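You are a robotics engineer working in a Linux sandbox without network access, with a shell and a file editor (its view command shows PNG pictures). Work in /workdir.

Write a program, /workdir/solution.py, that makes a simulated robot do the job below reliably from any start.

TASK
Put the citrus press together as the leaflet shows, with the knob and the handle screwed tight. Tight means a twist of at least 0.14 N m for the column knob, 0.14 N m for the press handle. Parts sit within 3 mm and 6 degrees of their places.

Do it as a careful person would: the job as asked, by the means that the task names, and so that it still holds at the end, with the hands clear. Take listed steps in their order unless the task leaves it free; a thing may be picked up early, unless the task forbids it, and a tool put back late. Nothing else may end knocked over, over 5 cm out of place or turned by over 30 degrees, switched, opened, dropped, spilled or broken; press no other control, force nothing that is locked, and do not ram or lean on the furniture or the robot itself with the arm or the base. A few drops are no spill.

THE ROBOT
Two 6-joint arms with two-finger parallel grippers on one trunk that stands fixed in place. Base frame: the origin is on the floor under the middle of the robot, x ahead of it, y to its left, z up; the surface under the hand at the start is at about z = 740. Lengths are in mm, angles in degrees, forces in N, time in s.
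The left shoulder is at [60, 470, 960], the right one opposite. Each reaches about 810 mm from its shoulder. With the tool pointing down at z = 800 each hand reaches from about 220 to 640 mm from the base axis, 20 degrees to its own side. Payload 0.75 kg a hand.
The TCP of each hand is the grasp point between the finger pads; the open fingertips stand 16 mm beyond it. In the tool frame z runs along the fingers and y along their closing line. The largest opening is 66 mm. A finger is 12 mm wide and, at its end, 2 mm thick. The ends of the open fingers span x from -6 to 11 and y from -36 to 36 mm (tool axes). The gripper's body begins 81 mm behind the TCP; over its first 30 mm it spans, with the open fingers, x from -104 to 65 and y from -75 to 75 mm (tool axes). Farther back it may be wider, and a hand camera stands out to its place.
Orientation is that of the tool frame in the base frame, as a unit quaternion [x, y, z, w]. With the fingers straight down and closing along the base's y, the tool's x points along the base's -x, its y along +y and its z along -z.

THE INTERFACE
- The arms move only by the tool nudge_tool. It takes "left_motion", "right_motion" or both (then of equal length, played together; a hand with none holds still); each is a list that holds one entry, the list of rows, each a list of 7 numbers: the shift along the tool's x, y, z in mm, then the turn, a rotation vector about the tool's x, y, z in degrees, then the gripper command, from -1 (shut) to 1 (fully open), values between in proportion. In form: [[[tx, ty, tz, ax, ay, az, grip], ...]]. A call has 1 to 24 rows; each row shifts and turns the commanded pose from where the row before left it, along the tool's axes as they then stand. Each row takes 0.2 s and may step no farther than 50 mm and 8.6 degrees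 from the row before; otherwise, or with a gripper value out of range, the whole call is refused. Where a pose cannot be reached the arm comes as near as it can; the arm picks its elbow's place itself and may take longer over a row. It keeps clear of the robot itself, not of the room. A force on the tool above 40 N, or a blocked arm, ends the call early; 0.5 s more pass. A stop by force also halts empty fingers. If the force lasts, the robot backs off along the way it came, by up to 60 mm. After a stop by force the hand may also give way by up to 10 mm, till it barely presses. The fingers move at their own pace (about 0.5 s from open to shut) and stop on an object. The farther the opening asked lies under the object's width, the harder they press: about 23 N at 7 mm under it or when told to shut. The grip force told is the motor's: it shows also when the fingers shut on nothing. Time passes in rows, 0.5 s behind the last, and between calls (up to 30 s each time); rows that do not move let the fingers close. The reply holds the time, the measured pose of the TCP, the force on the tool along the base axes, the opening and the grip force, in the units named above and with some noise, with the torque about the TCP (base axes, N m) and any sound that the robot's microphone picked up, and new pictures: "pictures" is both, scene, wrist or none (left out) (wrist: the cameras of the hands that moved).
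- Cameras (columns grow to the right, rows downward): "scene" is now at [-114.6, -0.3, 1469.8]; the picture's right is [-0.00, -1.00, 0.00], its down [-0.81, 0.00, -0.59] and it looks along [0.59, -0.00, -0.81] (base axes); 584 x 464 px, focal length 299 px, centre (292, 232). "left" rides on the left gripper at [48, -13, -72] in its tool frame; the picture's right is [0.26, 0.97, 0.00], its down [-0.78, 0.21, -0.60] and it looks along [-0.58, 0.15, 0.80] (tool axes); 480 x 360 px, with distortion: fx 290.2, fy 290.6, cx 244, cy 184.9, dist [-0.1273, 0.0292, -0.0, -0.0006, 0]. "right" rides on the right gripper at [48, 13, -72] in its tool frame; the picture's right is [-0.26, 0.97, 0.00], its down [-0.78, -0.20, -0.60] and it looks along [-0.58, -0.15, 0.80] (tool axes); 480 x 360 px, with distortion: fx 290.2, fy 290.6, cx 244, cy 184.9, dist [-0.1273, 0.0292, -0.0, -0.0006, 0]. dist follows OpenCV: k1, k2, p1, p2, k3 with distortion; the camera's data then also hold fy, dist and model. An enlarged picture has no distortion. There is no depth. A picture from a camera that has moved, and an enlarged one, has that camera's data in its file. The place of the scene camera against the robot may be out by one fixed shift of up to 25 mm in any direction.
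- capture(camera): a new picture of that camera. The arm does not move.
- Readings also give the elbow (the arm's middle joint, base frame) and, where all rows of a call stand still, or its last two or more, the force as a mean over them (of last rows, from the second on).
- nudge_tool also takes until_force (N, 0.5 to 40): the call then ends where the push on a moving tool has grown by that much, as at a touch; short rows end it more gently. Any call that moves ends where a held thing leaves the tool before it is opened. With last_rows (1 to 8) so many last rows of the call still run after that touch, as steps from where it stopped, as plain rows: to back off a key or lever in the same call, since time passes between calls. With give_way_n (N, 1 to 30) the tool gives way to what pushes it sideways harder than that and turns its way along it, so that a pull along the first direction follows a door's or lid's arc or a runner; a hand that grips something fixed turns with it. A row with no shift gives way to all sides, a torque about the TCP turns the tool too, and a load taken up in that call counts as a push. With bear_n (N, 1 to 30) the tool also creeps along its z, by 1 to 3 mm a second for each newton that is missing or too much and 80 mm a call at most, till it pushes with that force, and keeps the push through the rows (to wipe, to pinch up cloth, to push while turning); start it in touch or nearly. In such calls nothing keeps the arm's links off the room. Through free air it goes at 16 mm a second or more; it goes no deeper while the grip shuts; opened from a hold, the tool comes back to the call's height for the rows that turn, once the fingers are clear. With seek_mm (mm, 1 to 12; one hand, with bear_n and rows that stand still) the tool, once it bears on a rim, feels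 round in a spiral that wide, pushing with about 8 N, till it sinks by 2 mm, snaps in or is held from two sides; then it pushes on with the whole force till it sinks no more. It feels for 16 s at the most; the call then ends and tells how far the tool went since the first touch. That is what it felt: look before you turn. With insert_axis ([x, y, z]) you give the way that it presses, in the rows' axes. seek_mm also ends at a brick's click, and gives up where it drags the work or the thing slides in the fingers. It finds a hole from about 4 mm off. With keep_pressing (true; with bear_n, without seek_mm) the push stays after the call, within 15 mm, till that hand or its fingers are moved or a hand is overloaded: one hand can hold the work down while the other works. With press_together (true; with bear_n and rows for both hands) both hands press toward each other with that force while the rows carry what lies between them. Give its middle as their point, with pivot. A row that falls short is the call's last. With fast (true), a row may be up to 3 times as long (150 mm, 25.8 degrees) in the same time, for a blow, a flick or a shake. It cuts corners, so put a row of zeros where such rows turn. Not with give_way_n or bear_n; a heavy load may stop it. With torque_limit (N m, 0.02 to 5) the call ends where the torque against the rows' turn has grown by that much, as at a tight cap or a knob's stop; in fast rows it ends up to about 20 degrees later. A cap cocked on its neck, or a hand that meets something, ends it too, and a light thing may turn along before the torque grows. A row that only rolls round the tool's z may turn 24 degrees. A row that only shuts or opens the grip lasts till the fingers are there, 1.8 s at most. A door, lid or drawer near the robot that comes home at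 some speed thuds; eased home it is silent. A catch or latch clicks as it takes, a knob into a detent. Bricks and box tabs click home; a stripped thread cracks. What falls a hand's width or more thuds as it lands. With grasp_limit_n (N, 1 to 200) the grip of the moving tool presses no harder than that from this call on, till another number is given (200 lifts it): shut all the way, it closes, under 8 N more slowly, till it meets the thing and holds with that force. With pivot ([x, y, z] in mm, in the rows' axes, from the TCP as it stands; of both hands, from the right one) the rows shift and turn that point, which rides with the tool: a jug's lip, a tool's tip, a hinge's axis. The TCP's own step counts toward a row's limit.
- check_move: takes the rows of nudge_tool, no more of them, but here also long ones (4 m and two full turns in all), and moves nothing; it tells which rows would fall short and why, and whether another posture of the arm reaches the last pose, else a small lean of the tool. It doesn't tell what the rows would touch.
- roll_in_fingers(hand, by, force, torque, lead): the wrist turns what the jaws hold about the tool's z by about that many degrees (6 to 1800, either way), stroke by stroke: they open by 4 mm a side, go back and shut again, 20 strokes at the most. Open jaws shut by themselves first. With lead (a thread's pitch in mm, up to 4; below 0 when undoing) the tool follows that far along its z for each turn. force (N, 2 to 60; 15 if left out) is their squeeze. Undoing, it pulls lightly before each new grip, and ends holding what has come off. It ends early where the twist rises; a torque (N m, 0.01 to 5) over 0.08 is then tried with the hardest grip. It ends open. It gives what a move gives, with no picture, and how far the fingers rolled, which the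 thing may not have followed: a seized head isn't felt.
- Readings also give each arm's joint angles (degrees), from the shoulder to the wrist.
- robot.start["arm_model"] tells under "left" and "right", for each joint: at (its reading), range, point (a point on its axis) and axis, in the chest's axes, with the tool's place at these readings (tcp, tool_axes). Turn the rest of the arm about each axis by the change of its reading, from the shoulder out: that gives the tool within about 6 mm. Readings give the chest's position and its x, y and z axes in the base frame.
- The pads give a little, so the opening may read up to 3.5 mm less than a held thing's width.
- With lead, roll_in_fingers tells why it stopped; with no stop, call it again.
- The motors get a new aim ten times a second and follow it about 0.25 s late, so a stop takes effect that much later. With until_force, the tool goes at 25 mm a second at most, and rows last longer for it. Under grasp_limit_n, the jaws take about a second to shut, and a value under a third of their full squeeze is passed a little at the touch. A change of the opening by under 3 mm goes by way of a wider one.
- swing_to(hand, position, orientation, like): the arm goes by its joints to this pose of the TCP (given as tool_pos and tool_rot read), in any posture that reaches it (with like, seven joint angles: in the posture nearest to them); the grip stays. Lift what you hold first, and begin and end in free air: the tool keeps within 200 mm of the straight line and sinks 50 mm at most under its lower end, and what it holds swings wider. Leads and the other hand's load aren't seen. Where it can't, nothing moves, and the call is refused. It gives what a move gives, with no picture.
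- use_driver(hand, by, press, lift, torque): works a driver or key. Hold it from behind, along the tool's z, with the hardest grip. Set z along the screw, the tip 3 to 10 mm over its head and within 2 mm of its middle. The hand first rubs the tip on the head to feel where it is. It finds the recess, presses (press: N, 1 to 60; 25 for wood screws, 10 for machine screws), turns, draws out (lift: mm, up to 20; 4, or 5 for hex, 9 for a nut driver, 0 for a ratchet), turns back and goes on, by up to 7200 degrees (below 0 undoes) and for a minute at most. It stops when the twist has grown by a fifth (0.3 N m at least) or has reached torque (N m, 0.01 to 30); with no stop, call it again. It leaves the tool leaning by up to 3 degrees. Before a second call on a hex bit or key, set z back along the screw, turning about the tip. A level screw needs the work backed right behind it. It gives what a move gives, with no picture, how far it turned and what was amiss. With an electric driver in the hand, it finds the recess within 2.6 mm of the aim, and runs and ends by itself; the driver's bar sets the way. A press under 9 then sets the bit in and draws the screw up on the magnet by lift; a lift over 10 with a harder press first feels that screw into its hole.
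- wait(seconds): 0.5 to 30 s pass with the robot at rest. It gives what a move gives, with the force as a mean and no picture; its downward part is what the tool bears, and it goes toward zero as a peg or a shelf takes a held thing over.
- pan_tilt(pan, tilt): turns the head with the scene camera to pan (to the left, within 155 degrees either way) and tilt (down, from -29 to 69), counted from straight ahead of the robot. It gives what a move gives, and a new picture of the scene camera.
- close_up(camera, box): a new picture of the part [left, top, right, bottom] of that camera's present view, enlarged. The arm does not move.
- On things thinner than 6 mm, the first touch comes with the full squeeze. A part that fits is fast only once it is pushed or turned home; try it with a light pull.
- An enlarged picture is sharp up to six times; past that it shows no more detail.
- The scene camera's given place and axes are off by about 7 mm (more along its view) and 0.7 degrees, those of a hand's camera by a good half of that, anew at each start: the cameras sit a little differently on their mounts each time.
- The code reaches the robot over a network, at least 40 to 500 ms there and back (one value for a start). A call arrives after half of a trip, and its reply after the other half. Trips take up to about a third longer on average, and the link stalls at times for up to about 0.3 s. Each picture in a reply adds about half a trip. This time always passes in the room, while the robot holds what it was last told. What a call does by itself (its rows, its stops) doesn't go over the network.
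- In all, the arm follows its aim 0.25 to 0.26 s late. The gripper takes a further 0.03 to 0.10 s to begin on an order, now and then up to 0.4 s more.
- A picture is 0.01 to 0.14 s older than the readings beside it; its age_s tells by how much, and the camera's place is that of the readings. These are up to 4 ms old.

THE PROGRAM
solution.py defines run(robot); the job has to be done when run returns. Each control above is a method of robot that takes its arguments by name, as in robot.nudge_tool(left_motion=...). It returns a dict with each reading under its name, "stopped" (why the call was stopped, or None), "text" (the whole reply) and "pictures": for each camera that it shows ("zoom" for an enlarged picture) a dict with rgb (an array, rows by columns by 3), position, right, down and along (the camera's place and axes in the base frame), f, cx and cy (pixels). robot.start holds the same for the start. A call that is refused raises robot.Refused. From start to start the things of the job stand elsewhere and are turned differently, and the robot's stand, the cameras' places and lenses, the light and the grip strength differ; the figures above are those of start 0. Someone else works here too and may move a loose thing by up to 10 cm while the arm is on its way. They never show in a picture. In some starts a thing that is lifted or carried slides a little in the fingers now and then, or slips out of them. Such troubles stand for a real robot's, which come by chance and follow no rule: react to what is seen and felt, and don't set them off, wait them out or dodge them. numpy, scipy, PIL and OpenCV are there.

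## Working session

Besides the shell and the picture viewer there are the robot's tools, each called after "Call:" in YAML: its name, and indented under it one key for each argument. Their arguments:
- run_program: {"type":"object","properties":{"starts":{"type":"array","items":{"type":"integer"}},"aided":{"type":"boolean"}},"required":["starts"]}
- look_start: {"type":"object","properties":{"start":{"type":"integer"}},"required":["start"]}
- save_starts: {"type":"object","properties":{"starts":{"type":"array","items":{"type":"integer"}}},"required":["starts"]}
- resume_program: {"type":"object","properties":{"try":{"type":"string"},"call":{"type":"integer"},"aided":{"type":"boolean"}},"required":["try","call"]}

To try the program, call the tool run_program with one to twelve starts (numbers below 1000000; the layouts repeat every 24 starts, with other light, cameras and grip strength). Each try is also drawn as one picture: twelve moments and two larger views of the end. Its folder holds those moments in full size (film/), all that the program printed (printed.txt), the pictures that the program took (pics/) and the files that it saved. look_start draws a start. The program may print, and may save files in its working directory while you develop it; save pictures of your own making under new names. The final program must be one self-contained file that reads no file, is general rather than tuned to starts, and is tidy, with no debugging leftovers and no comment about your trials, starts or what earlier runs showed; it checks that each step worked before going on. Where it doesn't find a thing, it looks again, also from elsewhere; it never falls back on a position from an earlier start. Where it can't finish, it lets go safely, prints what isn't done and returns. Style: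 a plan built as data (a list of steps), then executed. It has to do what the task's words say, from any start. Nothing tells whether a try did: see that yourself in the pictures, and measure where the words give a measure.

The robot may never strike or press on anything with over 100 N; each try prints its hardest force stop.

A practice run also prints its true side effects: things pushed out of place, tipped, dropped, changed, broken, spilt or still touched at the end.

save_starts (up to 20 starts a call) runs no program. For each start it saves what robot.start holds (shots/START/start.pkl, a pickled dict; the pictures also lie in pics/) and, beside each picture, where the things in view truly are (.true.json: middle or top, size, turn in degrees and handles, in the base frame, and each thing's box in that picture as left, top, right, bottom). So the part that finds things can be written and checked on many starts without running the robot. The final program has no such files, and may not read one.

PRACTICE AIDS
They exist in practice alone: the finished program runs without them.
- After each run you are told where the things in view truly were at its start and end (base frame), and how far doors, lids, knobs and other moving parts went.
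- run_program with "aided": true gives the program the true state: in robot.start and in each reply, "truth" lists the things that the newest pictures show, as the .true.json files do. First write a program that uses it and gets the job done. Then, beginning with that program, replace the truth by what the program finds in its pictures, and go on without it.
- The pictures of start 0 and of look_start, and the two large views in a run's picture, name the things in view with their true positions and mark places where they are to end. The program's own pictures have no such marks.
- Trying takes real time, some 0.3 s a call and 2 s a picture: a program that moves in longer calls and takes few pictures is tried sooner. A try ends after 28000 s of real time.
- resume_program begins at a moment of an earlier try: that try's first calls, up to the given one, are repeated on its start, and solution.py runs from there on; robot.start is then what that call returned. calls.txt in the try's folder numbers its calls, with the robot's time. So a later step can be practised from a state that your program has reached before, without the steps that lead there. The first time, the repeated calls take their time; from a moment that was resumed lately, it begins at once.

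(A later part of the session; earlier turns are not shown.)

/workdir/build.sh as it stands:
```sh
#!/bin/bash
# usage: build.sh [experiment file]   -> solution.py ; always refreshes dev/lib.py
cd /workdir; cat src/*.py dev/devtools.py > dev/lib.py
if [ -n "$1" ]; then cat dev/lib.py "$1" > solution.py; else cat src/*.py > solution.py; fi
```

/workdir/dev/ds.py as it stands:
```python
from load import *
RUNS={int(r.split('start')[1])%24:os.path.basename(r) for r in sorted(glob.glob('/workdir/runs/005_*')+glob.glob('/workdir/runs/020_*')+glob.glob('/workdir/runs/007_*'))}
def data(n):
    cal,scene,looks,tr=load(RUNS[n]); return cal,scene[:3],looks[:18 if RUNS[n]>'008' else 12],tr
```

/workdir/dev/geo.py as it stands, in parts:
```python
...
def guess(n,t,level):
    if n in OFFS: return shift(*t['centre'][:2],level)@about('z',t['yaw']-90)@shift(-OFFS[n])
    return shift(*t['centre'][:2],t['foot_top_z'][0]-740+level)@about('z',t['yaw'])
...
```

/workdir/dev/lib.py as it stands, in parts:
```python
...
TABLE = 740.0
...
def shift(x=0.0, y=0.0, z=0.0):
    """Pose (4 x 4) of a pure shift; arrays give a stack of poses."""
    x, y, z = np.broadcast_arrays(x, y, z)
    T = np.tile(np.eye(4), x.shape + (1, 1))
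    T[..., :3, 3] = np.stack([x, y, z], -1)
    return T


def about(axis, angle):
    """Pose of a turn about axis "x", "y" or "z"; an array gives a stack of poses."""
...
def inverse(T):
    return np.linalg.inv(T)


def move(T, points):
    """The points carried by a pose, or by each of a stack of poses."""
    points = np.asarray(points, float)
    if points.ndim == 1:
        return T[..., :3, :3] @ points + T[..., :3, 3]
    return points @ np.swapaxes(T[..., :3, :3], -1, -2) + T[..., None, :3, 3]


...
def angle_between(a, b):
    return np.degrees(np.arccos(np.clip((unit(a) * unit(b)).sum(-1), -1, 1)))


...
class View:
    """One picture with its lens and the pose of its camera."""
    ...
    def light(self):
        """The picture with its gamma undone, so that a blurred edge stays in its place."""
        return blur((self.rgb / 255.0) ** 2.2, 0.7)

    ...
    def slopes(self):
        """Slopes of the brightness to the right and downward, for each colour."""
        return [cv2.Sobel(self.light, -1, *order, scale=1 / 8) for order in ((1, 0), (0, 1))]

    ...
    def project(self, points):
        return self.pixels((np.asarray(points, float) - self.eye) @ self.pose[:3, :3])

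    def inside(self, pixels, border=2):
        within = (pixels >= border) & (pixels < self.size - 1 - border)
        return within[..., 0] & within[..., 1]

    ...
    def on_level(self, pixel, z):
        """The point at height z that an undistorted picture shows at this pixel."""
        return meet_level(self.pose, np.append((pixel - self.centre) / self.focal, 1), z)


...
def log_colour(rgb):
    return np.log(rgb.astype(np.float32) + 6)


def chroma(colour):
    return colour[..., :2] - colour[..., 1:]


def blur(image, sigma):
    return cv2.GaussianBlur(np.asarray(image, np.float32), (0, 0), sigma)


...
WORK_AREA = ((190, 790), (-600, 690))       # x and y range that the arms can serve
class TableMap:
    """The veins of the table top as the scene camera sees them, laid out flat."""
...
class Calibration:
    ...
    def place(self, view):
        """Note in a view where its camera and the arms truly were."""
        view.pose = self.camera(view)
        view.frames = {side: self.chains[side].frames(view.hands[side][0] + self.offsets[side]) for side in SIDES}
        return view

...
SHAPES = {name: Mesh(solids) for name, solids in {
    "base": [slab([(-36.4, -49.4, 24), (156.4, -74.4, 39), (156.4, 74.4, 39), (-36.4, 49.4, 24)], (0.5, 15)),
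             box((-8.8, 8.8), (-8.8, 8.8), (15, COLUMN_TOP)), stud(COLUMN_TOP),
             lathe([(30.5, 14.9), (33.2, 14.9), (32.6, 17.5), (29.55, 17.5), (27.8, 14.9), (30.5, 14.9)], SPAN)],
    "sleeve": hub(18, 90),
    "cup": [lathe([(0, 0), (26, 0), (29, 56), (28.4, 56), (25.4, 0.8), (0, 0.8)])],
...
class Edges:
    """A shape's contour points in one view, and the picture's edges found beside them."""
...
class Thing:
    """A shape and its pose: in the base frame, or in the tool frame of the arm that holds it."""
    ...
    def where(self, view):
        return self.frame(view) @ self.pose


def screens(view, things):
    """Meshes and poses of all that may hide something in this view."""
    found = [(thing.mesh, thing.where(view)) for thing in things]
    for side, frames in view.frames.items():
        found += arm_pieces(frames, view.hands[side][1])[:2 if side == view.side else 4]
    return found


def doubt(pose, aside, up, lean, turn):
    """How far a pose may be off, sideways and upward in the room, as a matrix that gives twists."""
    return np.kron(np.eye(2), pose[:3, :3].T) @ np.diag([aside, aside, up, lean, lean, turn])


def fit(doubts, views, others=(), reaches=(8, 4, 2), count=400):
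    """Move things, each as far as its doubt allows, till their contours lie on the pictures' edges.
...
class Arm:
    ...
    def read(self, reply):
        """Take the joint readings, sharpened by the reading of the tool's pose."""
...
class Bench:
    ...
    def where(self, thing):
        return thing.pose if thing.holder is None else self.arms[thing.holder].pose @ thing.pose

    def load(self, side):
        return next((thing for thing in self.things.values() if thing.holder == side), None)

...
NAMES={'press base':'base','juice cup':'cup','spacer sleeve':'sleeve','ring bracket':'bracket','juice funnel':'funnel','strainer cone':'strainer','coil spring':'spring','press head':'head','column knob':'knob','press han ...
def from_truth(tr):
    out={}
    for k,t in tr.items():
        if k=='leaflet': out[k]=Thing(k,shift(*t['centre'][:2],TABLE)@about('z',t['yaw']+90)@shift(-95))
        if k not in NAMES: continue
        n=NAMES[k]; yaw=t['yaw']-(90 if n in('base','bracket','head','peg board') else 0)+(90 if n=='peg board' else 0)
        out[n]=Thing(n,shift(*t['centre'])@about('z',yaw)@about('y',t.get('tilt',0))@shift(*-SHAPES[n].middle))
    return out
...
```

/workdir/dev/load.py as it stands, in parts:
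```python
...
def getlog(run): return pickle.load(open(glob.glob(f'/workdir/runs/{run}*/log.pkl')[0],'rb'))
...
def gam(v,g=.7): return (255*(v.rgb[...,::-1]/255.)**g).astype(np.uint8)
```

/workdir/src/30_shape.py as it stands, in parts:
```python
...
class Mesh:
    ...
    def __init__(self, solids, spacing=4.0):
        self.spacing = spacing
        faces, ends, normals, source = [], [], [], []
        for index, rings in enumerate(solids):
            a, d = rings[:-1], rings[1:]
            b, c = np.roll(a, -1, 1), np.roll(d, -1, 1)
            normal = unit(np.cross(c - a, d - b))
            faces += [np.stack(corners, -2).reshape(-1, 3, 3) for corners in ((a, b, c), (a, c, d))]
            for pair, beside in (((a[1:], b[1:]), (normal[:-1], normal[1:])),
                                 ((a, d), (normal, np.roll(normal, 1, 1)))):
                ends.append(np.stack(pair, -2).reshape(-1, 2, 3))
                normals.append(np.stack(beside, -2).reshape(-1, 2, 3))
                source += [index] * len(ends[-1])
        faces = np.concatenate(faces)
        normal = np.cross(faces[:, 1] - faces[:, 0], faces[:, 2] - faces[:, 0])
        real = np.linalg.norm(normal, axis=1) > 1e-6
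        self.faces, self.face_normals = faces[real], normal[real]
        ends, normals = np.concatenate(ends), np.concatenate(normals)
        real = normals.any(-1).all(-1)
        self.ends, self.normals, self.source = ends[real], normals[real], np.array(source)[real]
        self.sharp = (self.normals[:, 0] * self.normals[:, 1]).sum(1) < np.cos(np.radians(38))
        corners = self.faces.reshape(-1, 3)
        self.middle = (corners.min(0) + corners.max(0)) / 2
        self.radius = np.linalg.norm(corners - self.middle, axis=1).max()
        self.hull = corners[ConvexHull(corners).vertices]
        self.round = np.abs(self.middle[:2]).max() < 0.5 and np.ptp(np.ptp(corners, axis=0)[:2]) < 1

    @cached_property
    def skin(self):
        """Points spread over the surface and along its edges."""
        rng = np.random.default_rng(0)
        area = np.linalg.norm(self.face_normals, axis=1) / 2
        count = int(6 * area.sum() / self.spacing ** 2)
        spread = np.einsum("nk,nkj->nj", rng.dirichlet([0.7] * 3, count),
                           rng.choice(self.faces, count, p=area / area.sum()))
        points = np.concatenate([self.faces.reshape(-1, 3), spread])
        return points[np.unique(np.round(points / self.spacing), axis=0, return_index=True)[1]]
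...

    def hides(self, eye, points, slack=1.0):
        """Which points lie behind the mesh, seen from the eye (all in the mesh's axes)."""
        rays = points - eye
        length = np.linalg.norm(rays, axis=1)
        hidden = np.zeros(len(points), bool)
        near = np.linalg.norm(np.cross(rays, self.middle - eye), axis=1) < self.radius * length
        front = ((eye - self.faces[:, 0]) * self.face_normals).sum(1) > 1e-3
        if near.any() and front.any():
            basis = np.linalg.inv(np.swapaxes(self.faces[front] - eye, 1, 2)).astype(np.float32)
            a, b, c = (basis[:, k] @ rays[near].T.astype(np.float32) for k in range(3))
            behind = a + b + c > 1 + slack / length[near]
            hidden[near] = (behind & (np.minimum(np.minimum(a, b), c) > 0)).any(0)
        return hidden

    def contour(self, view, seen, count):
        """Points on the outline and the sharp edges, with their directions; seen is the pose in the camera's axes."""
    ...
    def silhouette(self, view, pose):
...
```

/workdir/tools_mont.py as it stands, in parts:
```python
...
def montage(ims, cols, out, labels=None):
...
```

```bash
cd /workdir; python3 - <<'E'
s=open('src/30_shape.py').read()
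a=s.index('    @cached_property\n    def rests'); b=s.index('    def hides(self')
s=s[:a]+'''    def resting(self, tilt=0, way=0):
        """The pose in which it lies on the level z = 0, tipped toward one side, with its middle over the origin."""
        pose = about("y", tilt) @ about("z", -way) @ shift(*-self.middle)
        return shift(z=-move(pose, self.hull)[:, 2].min()) @ pose

'''+s[b:]
s=s.replace('''        self.round = np.abs(self.middle[:2]).max() < 0.5 and np.ptp(np.ptp(corners, axis=0)[:2]) < 1
''','')
open('src/30_shape.py','w').write(s)
E
cat > src/45_find.py <<'E'
# ---------------------------------------------------------------- finding things

# Ranges of lightness, red against green and green against blue, all relative to the table's colour.
PAINTS = {
    "green": [((-3, 0.2), (-2, -0.25), (-0.1, 0.4))],
    "black": [((-5, -0.8), (-0.15, 0.15), (-0.25, 0.15))],
    "brown": [((-3, -0.5), (0.28, 1), (0, 0.7))],
    "wood": [((-1.3, 0.3), (0.08, 0.35), (0.17, 0.5))],
    "steel": [((-2, 1), (-0.2, 0.06), (-0.4, -0.035)), ((-2, -0.4), (-0.2, 0.08), (-0.4, 0.08))],
    "paper": [((-3, 1), (-1, 0.03), (-0.4, 0.15))],
}


@dataclass
class Looks:
    """How a thing shows: its paints, the ways in which it may lie (tilt, toward which side) and its headings."""

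    paints: tuple
    rests: tuple = ((0, 0),)
    headings: range = range(1)      # when it stands upright


LOOKS = {
    "leaflet": Looks(("paper",), headings=range(-24, 25, 3)),
    "base": Looks(("green",), headings=range(0, 360, 5)),
    "peg board": Looks(("wood",), headings=range(0, 180, 6)),
    "drying ring": Looks(("wood",)),
    "handle": Looks(("brown",), ((0, 0), (89, 0))),
    "bracket": Looks(("green",), ((0, 0), (171.6, 180)), range(0, 360, 6)),
    "head": Looks(("green", "steel"), ((0, 0), (128, 96), (128, -96)), range(0, 360, 6)),
    "sleeve": Looks(("black",), ((0, 0), (90, 0)), range(0, 90, 15)),
    "funnel": Looks(("steel",), ((0, 0), (37, 0), (180, 0))),
    "strainer": Looks(("steel",), ((0, 0), (131, 0))),
    "cup": Looks(("steel",), ((0, 0), (87, 0), (180, 0))),
    "knob": Looks(("black",), ((0, 0), (73, 0), (180, 0))),
    "spring": Looks(("steel",), ((0, 0), (90, 0)), range(0, 360, 60)),
}

# Where a part may have been put by: on which thing, and at which place in that thing's axes.
HOLDERS = {"funnel": [("drying ring", (0, 0, 4.2))],
           **{name: [("peg board", (x, 0, 11.5)) for x in (-35, 35)] for name in ("knob", "handle")}}


def table_spots(step):
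    x, y = np.meshgrid(*[np.arange(*span, step) for span in WORK_AREA])
    return np.stack([x.ravel(), y.ravel(), np.full(x.size, TABLE)], -1)


class Clues:
    """Where a wide picture of the table shows each paint, and edges of each direction."""

    WAYS = 8

    def __init__(self, view):
        self.view = view
        self.scale = np.linalg.norm(view.eye - view.on_level(view.centre, TABLE)) / view.focal[0]
        colour = blur(log_colour(view.rgb), 0.8)
        pixels = view.project(table_spots(10))
        top = self.pick(colour, pixels[view.inside(pixels)])
        colour -= np.median(top[top.mean(1) > np.percentile(top.mean(1), 50)], axis=0)
        traits = np.dstack([colour.mean(-1), chroma(colour)])
        self.paints = {name: np.any([((traits > low) & (traits < high)).all(-1) for low, high in np.swapaxes(ranges, 1, 2)], 0)
                       for name, ranges in PAINTS.items()}
        ways = np.pi * np.arange(self.WAYS) / self.WAYS
        slope = [np.linalg.norm(np.cos(a) * view.slopes[0] + np.sin(a) * view.slopes[1], axis=-1) for a in ways]
        faint = 0.07 * view.light.mean(-1) + 0.002
        self.edges = np.array([blur(cv2.dilate(cross ** 2 / (cross ** 2 + faint ** 2) * (cross > 2.5 * beside), np.ones((3, 3))), 1.2)
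                               for cross, beside in zip(slope, np.roll(slope, self.WAYS // 2, 0))])
        self.covered = {}

    def pick(self, image, pixels, *first):
        column, row = np.moveaxis(np.clip(pixels + 0.5, 0, self.view.size - 1).astype(int), -1, 0)
        return image[(*first, row, column)]

    def paint(self, name):
        return np.any([self.paints[paint] for paint in LOOKS[name].paints], 0)

    def taken(self, known):
        """The pixels that the known things and the arms account for."""
        masks = [np.pad(np.zeros(self.view.size[::-1] - 2, bool), 1, constant_values=True)]
        for mesh, pose in screens(self.view, known):
            key = id(mesh), pose.tobytes()
            if key not in self.covered:
                self.covered[key] = cv2.dilate(np.uint8(mesh.silhouette(self.view, pose)), np.ones((3, 3))) > 0
            masks.append(self.covered[key])
        return np.any(masks, 0)

    def guesses(self, name, rest, known, most=4):
        """The likeliest poses of a thing that lies on the table in a given way."""
        view, mesh, taken = self.view, SHAPES[name], self.taken(known)
        paint = np.where(taken, 0, self.paint(name))
        likely, edges = np.where(taken, 0.35, paint), np.where(taken, 0.3, self.edges)
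        lying, spots = mesh.resting(*rest), table_spots(3 * self.scale)
        middles = view.project(spots + move(lying, mesh.middle))
        spots = spots[view.inside(middles) & (self.pick(blur(paint, 0.4 * mesh.radius / self.scale), middles) > 0.08)]
        body = mesh.skin[np.random.default_rng(0).choice(len(mesh.skin), 24)]
        found = []
        for pose in about("z", np.array(LOOKS[name].headings if rest[0] == 0 else range(0, 360, 10))) @ lying:
            tint = self.pick(likely, view.project(spots[:, None] + move(pose, body))).mean(1)
            near, tint = spots[tint > 0.4], tint[tint > 0.4]
            tiles = np.round(near / (70 * self.scale)) @ [1, 100, 0]
            for tile in (tiles == number for number in np.unique(tiles)):
                placed = shift(*near[tile].mean(0)) @ pose
                points, along, _, _ = mesh.contour(view, inverse(view.pose) @ placed, 120)
                right, down = (view.project(move(placed, points + 0.1 * along)) - view.project(move(placed, points))).T
                ways = np.round(np.arctan2(right, -down) * self.WAYS / np.pi).astype(int) % self.WAYS
                if len(points):
                    score = self.pick(edges, view.project(near[tile, None] + move(pose, points)), ways).mean(1)
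                    score += 0.4 * np.minimum(tint[tile], 0.8)
                    found.append((score.max(), shift(*near[tile][score.argmax()]) @ pose))
        best = []
        for score, pose in sorted(found, key=lambda guess: -guess[0]):
            if len(best) < most and all(np.abs(move(pose - kept, body)).mean() > 0.12 * mesh.radius for _, kept in best):
                best.append((score, pose))
        return best


def footing(thing, known):
    """By how much a thing must rise to lie on top of the known things and not in them."""
    points, rise = move(thing.pose, thing.mesh.skin), 0
    for other in known:
        below = move(other.pose, other.mesh.skin)
        gaps, nearest = cKDTree(points[:, :2]).query(below[:, :2], distance_upper_bound=4)
        under = below[np.isfinite(gaps)]
        if len(under) > 12 and cKDTree(under).query(points, distance_upper_bound=4)[0].min() < 4:
            rise = max(rise, np.percentile(under[:, 2], 90) - points[:, 2].min())
    return rise


def likeness(edges):
    """How well the pictures bear out a contour, from 0 to 1."""
    support = np.concatenate([e.support() for e in edges])
    return support.sum() / (len(support) + 0.15 * sum(e.total - len(e.points) for e in edges) + 5)
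E
./build.sh; cd dev; cat > t25.py <<'E'
from ds import *
def full_view(n,cal,scene):
    L=getlog(RUNS[n]); full=[View(r['pictures']['scene']) for m,k,r in L if m=='pan_tilt'][-1]; full.hands=scene[0].hands; return cal.place(full)
if __name__=='__main__':
  ims=[]
  for n in (1,9,10,18):
    cal,scene,looks,tr=data(n)
    for v in scene[1:]:
        t=time.time(); c=Clues(v); im=gam(v)//2
        for k,col in (('steel',(255,120,0)),('green',(0,255,0)),('black',(255,0,255)),('wood',(0,255,255)),('brown',(0,0,255))): im[c.paints[k]]=col
        ims.append(im)
    print(time.time()-t,c.scale)
  montage([cv2.resize(i,None,fx=.66,fy=.66,interpolation=cv2.INTER_AREA) for i in ims],4,'../tmp/a.png')
E
python3 t25.py
```

```text
0.2882862091064453 1.0676967309491694
0.27960944175720215 1.0014067624444212
0.22083830833435059 1.0820016484687072
0.22221612930297852 1.1021676239419873
```

View /workdir/tmp/a.png

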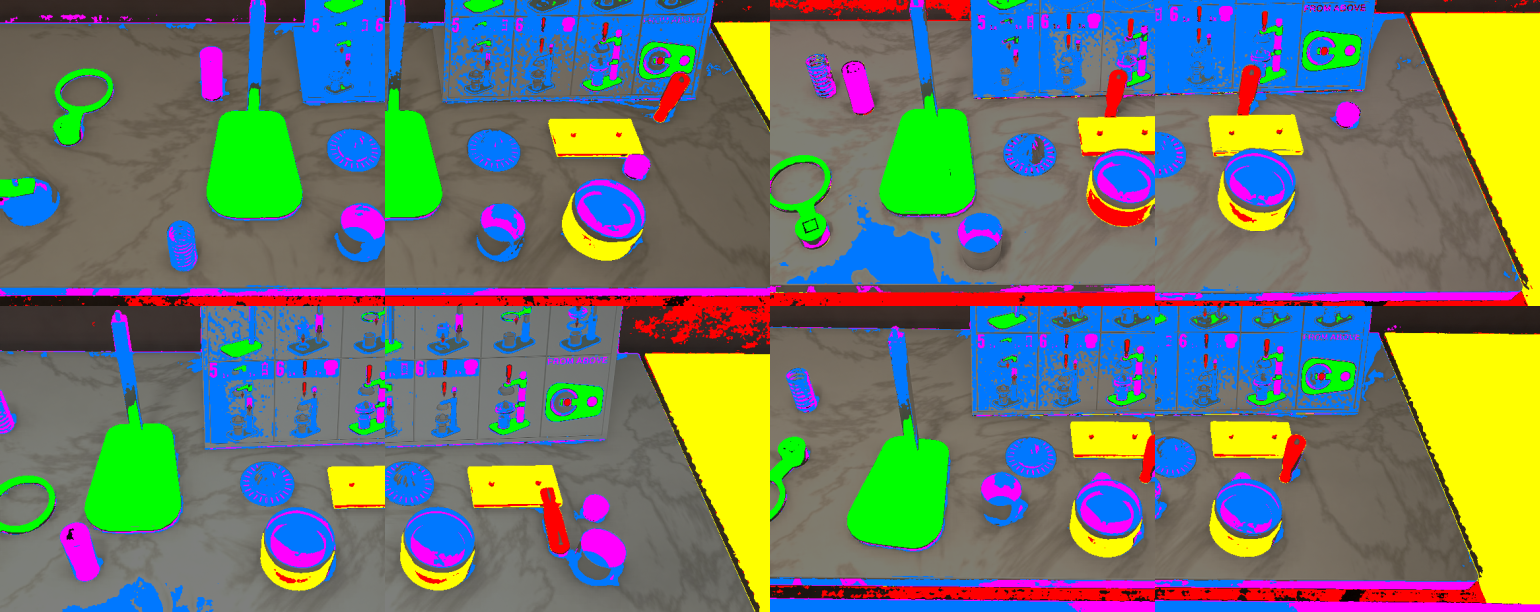

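```bash
cd /workdir; python3 - <<'E'
s=open('src/45_find.py').read()
s=s.replace('''def table_spots(step):
    x, y = np.meshgrid(*[np.arange(*span, step) for span in WORK_AREA])
    return np.stack([x.ravel(), y.ravel(), np.full(x.size, TABLE)], -1)
''','''class Tabletop:
    """The outline of the table within the work area."""

    def __init__(self, views):
        table = TableMap(views, 4)
        _, patches = cv2.connectedComponents(cv2.morphologyEx(np.uint8(table.bare), cv2.MORPH_OPEN, np.ones((5, 5))))
        largest = patches == 1 + np.bincount(patches.ravel())[1:].argmax()
        self.sides = ConvexHull(table.grid[largest][:, :2]).equations

    def margin(self, points):
        return -(points[..., :2] @ self.sides[:, :2].T + self.sides[:, 2]).max(-1)

    def spots(self, step, margin=0):
        x, y = np.meshgrid(*[np.arange(*span, step) for span in WORK_AREA])
        spots = np.stack([x.ravel(), y.ravel(), np.full(x.size, TABLE)], -1)
        return spots[self.margin(spots) > margin]
''')
s=s.replace('''    def __init__(self, view):
        self.view = view
        self.scale''','''    def __init__(self, view, table):
        self.view = view
        self.scale''')
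s=s.replace('''        pixels = view.project(table_spots(10))
        top = self.pick(colour, pixels[view.inside(pixels)])
''','''        self.spots = table.spots(3 * self.scale)
        pixels = view.project(self.spots)
        top = self.pick(colour, pixels[view.inside(pixels)])
''')
s=s.replace("lying, spots = mesh.resting(*rest), table_spots(3 * self.scale)","lying, spots = mesh.resting(*rest), self.spots")
s+='''

def examine(thing, clues, known):
    """Fit a thing that lies still to the wide pictures, and tell how well they then bear it out."""
    clues = [c for c in clues if c.view.inside(c.view.project(move(thing.pose, thing.mesh.hull)), 0).mean() > 0.4]
    if not clues:
        return 0
    views, scale = [c.view for c in clues], max(c.scale for c in clues)
    lean = 0.3 if thing.pose[2, 2] > 0.99 else 2.5
    edges = fit({thing: doubt(thing.pose, 4 * scale, 0.3, lean, 8)}, views, known, (4, 2), 250)[thing]
    tints = []
    for c in clues:
        shown = thing.mesh.silhouette(c.view, thing.pose) & ~c.taken(known)
        tints += list(c.paint(thing.name)[shown])
    return likeness(edges), (sum(tints) + 20) / (len(tints) + 40)
'''
open('src/45_find.py','w').write(s)
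E
./build.sh; cd dev; cat > t26.py <<'E'
from t25 import *
def centre(t): return move(t.pose,t.mesh.middle)
INV={v:k for k,v in NAMES.items()}; INV['leaflet']='leaflet'
for n in map(int,sys.argv[1:]):
    cal,scene,looks,tr=data(n); full=full_view(n,cal,scene); table=Tabletop(scene); wide=[Clues(full,table)]; near=[Clues(v,table) for v in scene]; known=[]; T=from_truth(tr)
    print('=====',n,[ (s(table.spots(5)[:,k])) for k in (0,1) for s in (min,max)])
    for name,L in LOOKS.items():
        t=time.time(); C=[]; line=''
        for holder,at in HOLDERS.get(name,()):
            C+=[('H',0,k.pose@shift(*at)) for k in known if k.name==holder]
        for rest in L.rests:
            g=[x for c in (wide if name in('leaflet','base') else near) for x in c.guesses(name,rest,known)]
            C+=[(rest[0],s,p) for s,p in sorted(g,key=lambda x:-x[0])[:4]]
        t1=time.time(); R=[]
        for r,s,p in C:
            th=Thing(name,p); f=footing(th,known) if r!='H' else 0; e=examine(th,wide if name=='leaflet' else near,known); e=e or (0,0)
            d=np.linalg.norm(centre(th)-centre(T[name])) if name in T else -1
            R.append((e[0]*(f<20),e[1],r,s,f,d,th))
        R.sort(key=lambda x:-x[0]); 
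        if not R: print(name,'none'); continue
        known.append(R[0][-1]); show_=[R[0]]+[x for x in R if x[2]!=R[0][2] or np.linalg.norm(centre(x[-1])-centre(R[0][-1]))>8][:3]
        print(f'{name[:6]:6} {t1-t:.0f}+{time.time()-t1:.0f}s',' | '.join(f'{a:.2f} t{b:.2f} r{r} c{s:.2f} f{f:.0f} d{d:.0f}' for a,b,r,s,f,d,_ in show_),flush=True)
E
python3 t26.py 1 18
```

```text
===== 1 [np.float64(255.0), np.float64(785.0), np.float64(-595.0), np.float64(560.0)]
leafle 1+0s 0.62 t0.97 r0 c1.16 f0 d5 | 0.48 t0.75 r0 c0.95 f0 d113 | 0.41 t0.69 r0 c0.89 f0 d197 | 0.30 t0.89 r0 c0.90 f0 d56
base   0+0s 0.74 t0.83 r0 c1.18 f0 d3 | 0.25 t0.61 r0 c0.84 f0 d22 | 0.24 t0.55 r0 c0.84 f0 d51
peg bo 1+0s 0.81 t0.92 r0 c1.16 f0 d5 | 0.44 t0.65 r0 c0.75 f18 d36 | 0.40 t0.50 r0 c0.78 f0 d42 | 0.19 t0.75 r0 c0.76 f0 d16
drying 0+0s 0.54 t0.42 r0 c0.79 f0 d4 | 0.11 t0.39 r0 c0.46 f0 d447
handle 0+0s 0.88 t0.82 r0 c0.78 f0 d7 | 0.08 t0.02 rH c0.00 f0 d159 | 0.08 t0.02 rH c0.00 f0 d88 | 0.00 t0.83 r89 c0.76 f47 d52
bracke 3+0s 0.85 t0.79 r0 c1.23 f0 d6 | 0.64 t0.46 r0 c0.95 f0 d20 | 0.63 t0.48 r0 c0.97 f0 d59 | 0.52 t0.46 r171.6 c0.86 f0 d55
head   30+1s 0.74 t0.89 r0 c1.11 f0 d5 | 0.40 t0.81 r0 c0.90 f0 d13 | 0.34 t0.65 r0 c0.87 f0 d24 | 0.31 t0.64 r0 c0.89 f0 d544
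sleeve 2+0s 0.81 t0.89 r0 c1.24 f0 d5 | 0.56 t0.93 r90 c1.03 f0 d37 | 0.53 t0.94 r90 c1.02 f0 d43 | 0.45 t0.41 r90 c0.79 f0 d44
funnel 13+1s 0.82 t0.88 rH c0.00 f0 d4 | 0.37 t0.65 r180 c0.93 f0 d176 | 0.37 t0.65 r180 c0.92 f0 d176 | 0.32 t0.67 r37 c0.95 f0 d163
strain 6+1s 0.83 t0.94 r0 c1.25 f0 d4 | 0.42 t0.69 r131 c0.98 f0 d165 | 0.41 t0.69 r131 c1.02 f0 d165 | 0.37 t0.74 r131 c0.99 f0 d171
cup    8+1s 0.76 t0.80 r0 c1.20 f0 d3 | 0.55 t0.79 r180 c1.05 f0 d2 | 0.55 t0.79 r180 c1.04 f0 d2 | 0.53 t0.80 r180 c1.04 f0 d2
knob   3+1s 0.66 t0.20 r0 c1.10 f0 d477 | 0.63 t0.21 r180 c1.07 f0 d475 | 0.61 t0.20 r180 c1.03 f0 d470 | 0.60 t0.20 r73 c1.03 f0 d471
spring 9+1s 0.00 t0.91 r0 c0.90 f29 d2 | 0.00 t0.62 r90 c0.73 f29 d26 | 0.00 t0.54 r90 c0.70 f29 d21 | 0.00 t0.56 r90 c0.68 f29 d25
===== 18 [np.float64(255.0), np.float64(785.0), np.float64(-465.0), np.float64(685.0)]
leafle 2+0s 0.65 t0.97 r0 c1.21 f0 d4 | 0.52 t0.84 r0 c1.06 f0 d109 | 0.29 t0.87 r0 c0.86 f0 d284 | 0.27 t0.89 r0 c0.87 f0 d75
base   1+0s 0.72 t0.78 r0 c1.22 f0 d8 | 0.33 t0.49 r0 c0.90 f0 d55 | 0.29 t0.58 r0 c0.85 f0 d63 | 0.12 t0.66 r0 c0.82 f0 d35
peg bo 3+0s 0.74 t0.89 r0 c1.11 f0 d7 | 0.00 t0.82 r0 c0.80 f56 d40 | 0.00 t0.81 r0 c0.80 f56 d40
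drying 0+0s 0.17 t0.49 r0 c0.63 f0 d353 | 0.16 t0.49 r0 c0.59 f0 d406 | 0.14 t0.48 r0 c0.54 f0 d457 | 0.11 t0.48 r0 c0.53 f0 d311
handle 1+1s 0.89 t0.73 r0 c1.01 f0 d8 | 0.54 t0.73 r89 c0.90 f12 d48 | 0.54 t0.73 r89 c0.72 f12 d48 | 0.33 t0.59 r89 c0.84 f12 d46
bracke 4+1s 0.85 t0.78 r0 c1.21 f0 d8 | 0.61 t0.41 r0 c0.96 f0 d72 | 0.56 t0.38 r0 c0.94 f0 d66 | 0.52 t0.34 r0 c0.96 f0 d27
head   34+1s 0.76 t0.91 r0 c1.14 f0 d8 | 0.42 t0.64 r128 c1.02 f0 d741 | 0.39 t0.70 r128 c1.02 f0 d724 | 0.35 t0.85 r0 c0.87 f0 d557
sleeve 2+1s 0.80 t0.89 r0 c1.25 f0 d9 | 0.59 t0.27 r90 c0.87 f0 d259 | 0.57 t0.26 r90 c0.85 f0 d257 | 0.52 t0.93 r90 c0.96 f0 d35
funnel 14+1s 0.81 t0.86 r0 c1.25 f0 d6 | 0.57 t0.79 r180 c1.16 f0 d12 | 0.57 t0.79 r180 c1.16 f0 d12 | 0.55 t0.79 r180 c1.16 f0 d12
strain 4+1s 0.84 t0.90 r0 c1.19 f0 d8 | 0.49 t0.69 r131 c1.03 f0 d26 | 0.49 t0.69 r131 c0.95 f0 d25 | 0.49 t0.70 r131 c1.07 f0 d106
cup    6+1s 0.76 t0.75 r0 c1.15 f0 d7 | 0.60 t0.57 r87 c0.86 f0 d409 | 0.55 t0.76 r180 c1.07 f0 d5 | 0.54 t0.76 r180 c1.10 f0 d5
knob   2+1s 0.58 t0.39 r0 c1.08 f0 d515 | 0.57 t0.38 r180 c1.12 f0 d520 | 0.56 t0.33 r180 c1.16 f0 d527 | 0.53 t0.34 r0 c0.98 f0 d522
spring 5+1s 0.00 t0.85 r0 c0.92 f29 d8 | 0.00 t0.80 r90 c0.86 f29 d28 | 0.00 t0.85 r90 c0.84 f29 d28 | 0.00 t0.82 r90 c0.81 f29 d29
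```

```bash
cd /workdir; python3 - <<'E'
s=open('src/45_find.py').read()
s=s.replace('''"drying ring": Looks(("wood",)),''','''"drying ring": Looks(("wood", "brown", "steel")),''')
k='''    "knob": Looks(("black",), ((0, 0), (73, 0), (180, 0))),\n'''
s=s.replace(k,'').replace('''range(0, 360, 60)),\n''','''range(0, 360, 60)),\n'''+k)
s=s.replace('''its paints, the ways''','''its paints (main one first), the ways''')
s=s.replace('''        paint = np.where(taken, 0, self.paint(name))
        likely, edges = np.where(taken, 0.35, paint), np.where(taken, 0.3, self.edges)
''','''        main = blur(self.paints[LOOKS[name].paints[0]] & ~taken, 0.4 * mesh.radius / self.scale)
        likely, edges = np.where(taken, 0.35, self.paint(name)), np.where(taken, 0.3, self.edges)
''')
s=s.replace('''(self.pick(blur(paint, 0.4 * mesh.radius / self.scale), middles) > 0.08)''','''(self.pick(main, middles) > 0.06)''')
a=s.index('def examine')
s=s[:a]+'''def examine(thing, clues, known):
    """Fit a thing that lies still to the wide pictures, and tell how well they then bear it out."""
    clues = [c for c in clues if c.view.inside(c.view.project(move(thing.pose, thing.mesh.hull)), 0).mean() > 0.4]
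    if not clues:
        return 0
    lean = 0.3 if thing.pose[2, 2] > 0.99 else 2.5
    free = doubt(thing.pose, 4 * max(c.scale for c in clues), 0.3, lean, 8)
    edges = fit({thing: free}, [c.view for c in clues], known, (4, 2), 250)[thing]
    tints = np.concatenate([c.paint(thing.name)[thing.mesh.silhouette(c.view, thing.pose) & ~c.taken(known)] for c in clues])
    return likeness(edges) * min(1, (tints.sum() + 10) / (0.7 * len(tints) + 25))


def find(name, clues, known):
    """The pose of a thing that best explains the pictures, and how well it does."""
    best = [0, None]

    def consider(pose):
        thing = Thing(name, pose)
        best[:] = max(best, [examine(thing, clues, known), thing], key=lambda entry: entry[0])

    for holder, at in HOLDERS.get(name, ()):
        for thing in known:
            if thing.name == holder:
                consider(thing.pose @ shift(*at))
    for rest in LOOKS[name].rests:
        if best[0] > 0.7:
            break
        guesses = [(score, pose, c.view.eye) for c in clues for score, pose in c.guesses(name, rest, known)]
        for _, pose, eye in sorted(guesses, key=lambda guess: -guess[0])[:4]:
            rise = footing(Thing(name, pose), known)
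            toward_eye = eye - move(pose, SHAPES[name].middle)
            if rise < 22:
                consider(shift(*toward_eye / toward_eye[2] * rise) @ pose)
    return best


def find_all(names, clues, known):
    """Add to the known things those that the pictures show, the clear cases first."""
    for enough in (0.6, 0.42):
        for name in names:
            if name not in known:
                score, thing = find(name, clues, list(known.values()))
                if score > enough:
                    known[name] = thing
                    thing.score = score
'''
open('src/45_find.py','w').write(s)
E
./build.sh; cd dev; cat > t26.py <<'E'
from t25 import *
def centre(t): return move(t.pose,t.mesh.middle)
INV={v:k for k,v in NAMES.items()}; INV['leaflet']='leaflet'
for n in map(int,sys.argv[1:]):
    cal,scene,looks,tr=data(n); full=full_view(n,cal,scene); t=time.time(); table=Tabletop(scene); wide=[Clues(full,table)]; near=[Clues(v,table) for v in scene]; K={}; T=from_truth(tr)
    find_all(['leaflet','base'],wide,K); examine(K['base'],near,[K['leaflet']]); find_all(LOOKS,near,K)
    off=np.median([centre(K[k])-centre(T[k]) for k in K if k in T],0); line=f'{n:2d} {time.time()-t:.0f}s off {off.round(0)}'
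    for k in LOOKS:
        if k not in K: line+=f' {k} MISSING'; continue
        d=np.linalg.norm(centre(K[k])-centre(T[k])-off) if k in T else -1; tilt=angle_between(K[k].pose[:3,2],np.array([0,0,1.]))
        line+=f' {k[:3]} {K[k].score*100:.0f}'+(f' D{d:.0f}' if abs(d)>3 else '')+(f' T{tilt:.0f}/{tr[INV[k]]["tilt"] if k in T else None}' if tilt>4 or k in T and tr[INV[k]]['tilt']>4 else '')
    print(line,flush=True); pickle.dump({k:t.pose for k,t in K.items()},open(f'../tmp/found{n}.pkl','wb'))
E
export OMP_NUM_THREADS=1 OPENBLAS_NUM_THREADS=1; (python3 t26.py 0 1 2 3 4 5 6 7 8 9 10 11 > ../tmp/a.txt 2>&1 & python3 t26.py 12 13 14 15 16 17 18 19 20 21 23 > ../tmp/b.txt 2>&1; wait); cat ../tmp/a.txt ../tmp/b.txt
```

```text
 0 46s off [1. 1. 0.] lea 62 D6 bas 73 peg 83 dry 91 han 92 bra 89 hea 73 D3 sle 86 fun 68 T37/37 str 81 cup 76 spr 62 kno 69
 1 20s off [-1. -4. -0.] lea 62 bas 73 peg 81 drying ring MISSING han 88 D4 bra 85 D4 hea 74 D5 sle 81 fun 81 D4 str 83 cup 76 spr 73 D3 kno 57 D4
 2 33s off [3. 4. 0.] lea 64 D6 bas 67 peg 69 dry 89 han 90 bra 86 hea 71 D3 sle 84 fun 79 str 81 cup 81 spr 61 knob MISSING
 3 50s off [-6.  1.  0.] lea 66 D6 bas 70 peg 80 dry 92 han 86 bra 87 D3 hea 74 D4 sle 84 fun 68 T37/37 str 86 cup 79 spr 64 kno 59
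 4 32s off [ 3. -5.  0.] lea 59 D6 bas 68 peg 84 D3 drying ring MISSING han 89 bra 84 D5 hea 78 D5 sle 80 fun 80 D4 str 83 cup 80 spr 60 D4 kno 67 D5
 5 36s off [ 3. -8. -0.] lea 65 bas 67 peg 79 D4 drying ring MISSING han 88 bra 85 hea 72 sle 85 fun 80 D4 str 87 cup 78 spr 60 D6 kno 62 D4
 6 50s off [ 5. -0. -0.] lea 59 D5 bas 65 peg 70 drying ring MISSING han 81 bra 84 hea 77 sle 80 fun 80 D6 str 86 cup 78 spr 57 D3 kno 58
 7 34s off [-0.  3. -0.] lea 64 D3 bas 73 peg 73 dry 61 han 67 D16 bra 86 hea 74 sle 78 fun 80 str 85 cup 79 spr 67 D4 kno 61
 8 32s off [-5. -2. -0.] lea 61 bas 69 peg 73 drying ring MISSING han 86 D3 bra 86 hea 75 D3 sle 74 fun 81 D4 str 80 cup 74 spr 65 kno 62 D5
 9 45s off [-1.  4. -0.] lea 61 D5 bas 74 peg 73 dry 61 han 82 bra 82 D5 hea 75 D7 sle 77 D5 fun 75 str 84 cup 67 D3 spr 43 D6 kno 61 D4
10 22s off [-3.  0.  0.] lea 65 bas 74 peg 79 dry 62 han 68 D12 T89/96 bra 88 hea 78 sle 84 fun 82 str 81 cup 79 spr 64 kno 59
11 33s off [-6.  1. -0.] lea 63 D6 bas 67 peg 81 dry 92 han 91 bra 88 hea 73 sle 82 fun 82 str 83 cup 78 spr 57 D3 kno 52 T73/70
12 35s off [-0.  1. -0.] lea 60 D4 bas 69 peg 82 dry 93 han 92 bra 90 hea 76 D4 sle 82 fun 81 str 71 cup 77 spr 60 kno 64
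13 46s off [ 2.  5. -0.] lea 61 D4 bas 74 peg 79 dry 90 han 90 bra 86 hea 73 sle 84 fun 81 str 82 cup 79 spr 57 D4 kno 51 D17 T69/70
14 36s off [ 1.  1. -0.] lea 66 D4 bas 71 peg 83 dry 92 han 65 T90/89 bra 86 hea 71 sle 81 fun 79 str 82 cup 77 spr 63 kno 51
15 29s off [ 4.  1. -0.] lea 61 bas 71 peg 75 drying ring MISSING han 88 bra 82 hea 75 sle 76 fun 78 D5 str 80 cup 77 spr 68 kno 62
16 27s off [-6. -3. -0.] lea 64 bas 79 peg 77 dry 91 han 92 bra 87 hea 75 sle 86 fun 77 str 69 cup 76 spr 73 kno 67
17 40s off [ 3. -3. -0.] lea 61 bas 69 peg 77 dry 91 han 88 bra 87 hea 72 sle 83 fun 81 T37/37 str 84 cup 75 spr 67 kno 62
18 27s off [-7.  3. -0.] lea 65 D5 bas 73 peg 74 dry 60 han 89 bra 85 hea 76 sle 80 fun 79 str 84 cup 76 spr 61 knob MISSING
19 35s off [ 4.  0. -0.] lea 68 D3 bas 76 peg 83 drying ring MISSING han 90 bra 87 D70 hea 76 sle 79 fun 79 D6 str 83 cup 79 spr 68 kno 61
20 35s off [-2. -0. -0.] lea 65 bas 77 peg 76 dry 91 han 87 D3 bra 84 D5 hea 75 D5 sle 77 fun 78 str 85 cup 78 spr 65 knob MISSING
21 30s off [-3. -0. -0.] lea 67 D3 bas 74 peg 79 dry 91 han 83 bra 85 hea 78 D3 sle 82 fun 84 str 75 cup 80 spr 69 kno 61
23 27s off [-3.  2.  0.] lea 65 D6 bas 75 peg 82 dry 91 han 67 D16 bra 85 hea 81 sle 77 fun 81 str 82 cup 80 spr 67 knob MISSING
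```

```bash
cd /workdir/dev; for r in ../runs/020*/cal.npy; do python3 -c "
import numpy as np,sys; np.set_printoptions(precision=1,suppress=True,linewidth=200); e=np.load('$r'); print('$r'[12:19],e[12:18],e[18:23],e[29:35],e[35:40])"; done; cat > t27.py <<'E'
from t25 import *
def overlay(v,things,p,half=90,size=380):
    im=gam(v,.8); c=v.project(p); k=size/2/half; M=np.array([[k,0,size/2-k*c[0]],[0,k,size/2-k*c[1]]]); im=cv2.warpAffine(im,M,(size,size),flags=cv2.INTER_CUBIC)
    for t in things:
        e=Edges(v,v.pose,t.mesh,t.pose,screens(v,[o for o in things if o is not t]),2,300)
        for q,ss in zip(e.pixels,e.support()): cv2.circle(im,tuple(np.round((M[:,:2]@q+M[:,2])*8).astype(int).tolist()),7,(0,255,255) if ss>.4 else (255,0,255),-1,cv2.LINE_AA,3)
    return im
if __name__=='__main__':
  ims=[];lab=[]
  for a in sys.argv[1:]:
    n,name=a.split(':'); n=int(n); cal,scene,looks,tr=data(n); K=[Thing(k,p) for k,p in pickle.load(open(f'../tmp/found{n}.pkl','rb')).items()]
    t=from_truth(tr)[name]; p=move(t.pose,t.mesh.middle); v=min(scene,key=lambda v:abs(v.project(p)[0]-292)); ims.append(overlay(v,K,p)); lab.append(a)
  montage(ims,4,'../tmp/a.png',lab)
E
python3 t27.py 7:handle 23:handle 10:handle 13:knob 2:knob 20:knob 23:knob 18:knob 19:bracket 9:spring 11:knob 14:knob
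```

```text
start12 [ 4.8  4.4 -5.9 -0.1  0.1 -0. ] [-0.1 -1.2 -0.6  0.   0.4] [-0.7 -2.1 -6.4 -0.1  0.1  0.1] [-0.1  1.4 -0.5 -0.2 -0.1]
start13 [ 0.5 -3.2  0.8  0.2  0.2  0.2] [-0.1  1.   0.1  0.1  0.1] [ 2.5 -2.5 -0.2 -0.2  0.3  0.2] [-0.1 -0.9 -0.7  0.1 -0. ]
start15 [ 1.8  0.8 10.3  0.3 -0.1 -0.1] [ 0.1  2.  -0.4 -0.1 -0.2] [-2.9 -1.7 -4.5  0.  -0.  -0. ] [-0.2 -2.2 -1.1 -0.   0.5]
start17 [ 2.3 -0.7 -3.   0.2 -0.3 -0.1] [-0.  -0.7 -0.3  0.1  0.3] [ 0.2 -1.6 -2.7 -0.1 -0.   0.1] [ 0.   0.9  0.3 -0.  -0.2]
start19 [-0.6  0.4  4.7 -0.3 -0.1 -0.2] [ 0.  -0.1 -0.2 -0.  -0.6] [ 0.3  2.5  1.1  0.2 -0.1 -0.1] [-0.3 -0.1 -0.8 -0.2  0.2]
start20 [-0.   2.4  7.2 -0.1  0.2  0.1] [-0.3  2.1 -0.9  0.1 -0.1] [ 1.4  3.4  5.6 -0.5  0.  -0. ] [ 0.2 -2.2  0.3  0.4 -0.2]
start21 [ 0.1  1.6  7.2 -0.4 -0.3 -0.2] [-0.1 -0.   0.  -0.1 -0. ] [ 5.8 -0.7 -3.9 -0.4 -0.1 -0.2] [-0.1  0.1 -0.3 -0.1 -0.1]
start5/ [ 0.4 -0.4 -2.2  0.1 -0.1 -0. ] [-0.2 -0.3  0.2 -0.2 -0. ] [ 0.9  3.3  2.  -0.2  0.1 -0. ] [-0.1  0.4  0.6 -0.3 -0.1]
start6/ [-0.2 -4.8  1.5 -0.1  0.  -0.1] [-0.1 -0.8 -1.3 -0.1  0.4] [-3.8 -1.9 -1.1  0.3 -0.4 -0.2] [-0.1  1.  -0.6 -0.2 -0.1]
start7/ [-1.4  0.7  2.2 -0.1  0.1  0.1] [-0.1 -2.7 -1.   0.3 -0. ] [ 3.1  2.6  1.6  0.1 -0.1 -0.1] [-0.2  2.6 -0.4 -0.1 -0.2]
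start8/ [ 0.2  1.8  1.1 -0.1 -0.2 -0.1] [-0.  -0.  -0.3 -0.   0.3] [ 1.6 -1.8 -4.9  0.2  0.  -0.1] [ 0.1  0.2 -0.1 -0.1 -0.1]
start9/ [ 2.   2.1 12.4 -0.3 -0.4 -0.4] [ 0.3 -0.3 -0.1 -0.1 -0. ] [-1.1 -1.7 -4.9  0.1  0.  -0. ] [-0.4  0.2 -0.9 -0.2 -0.7]
```

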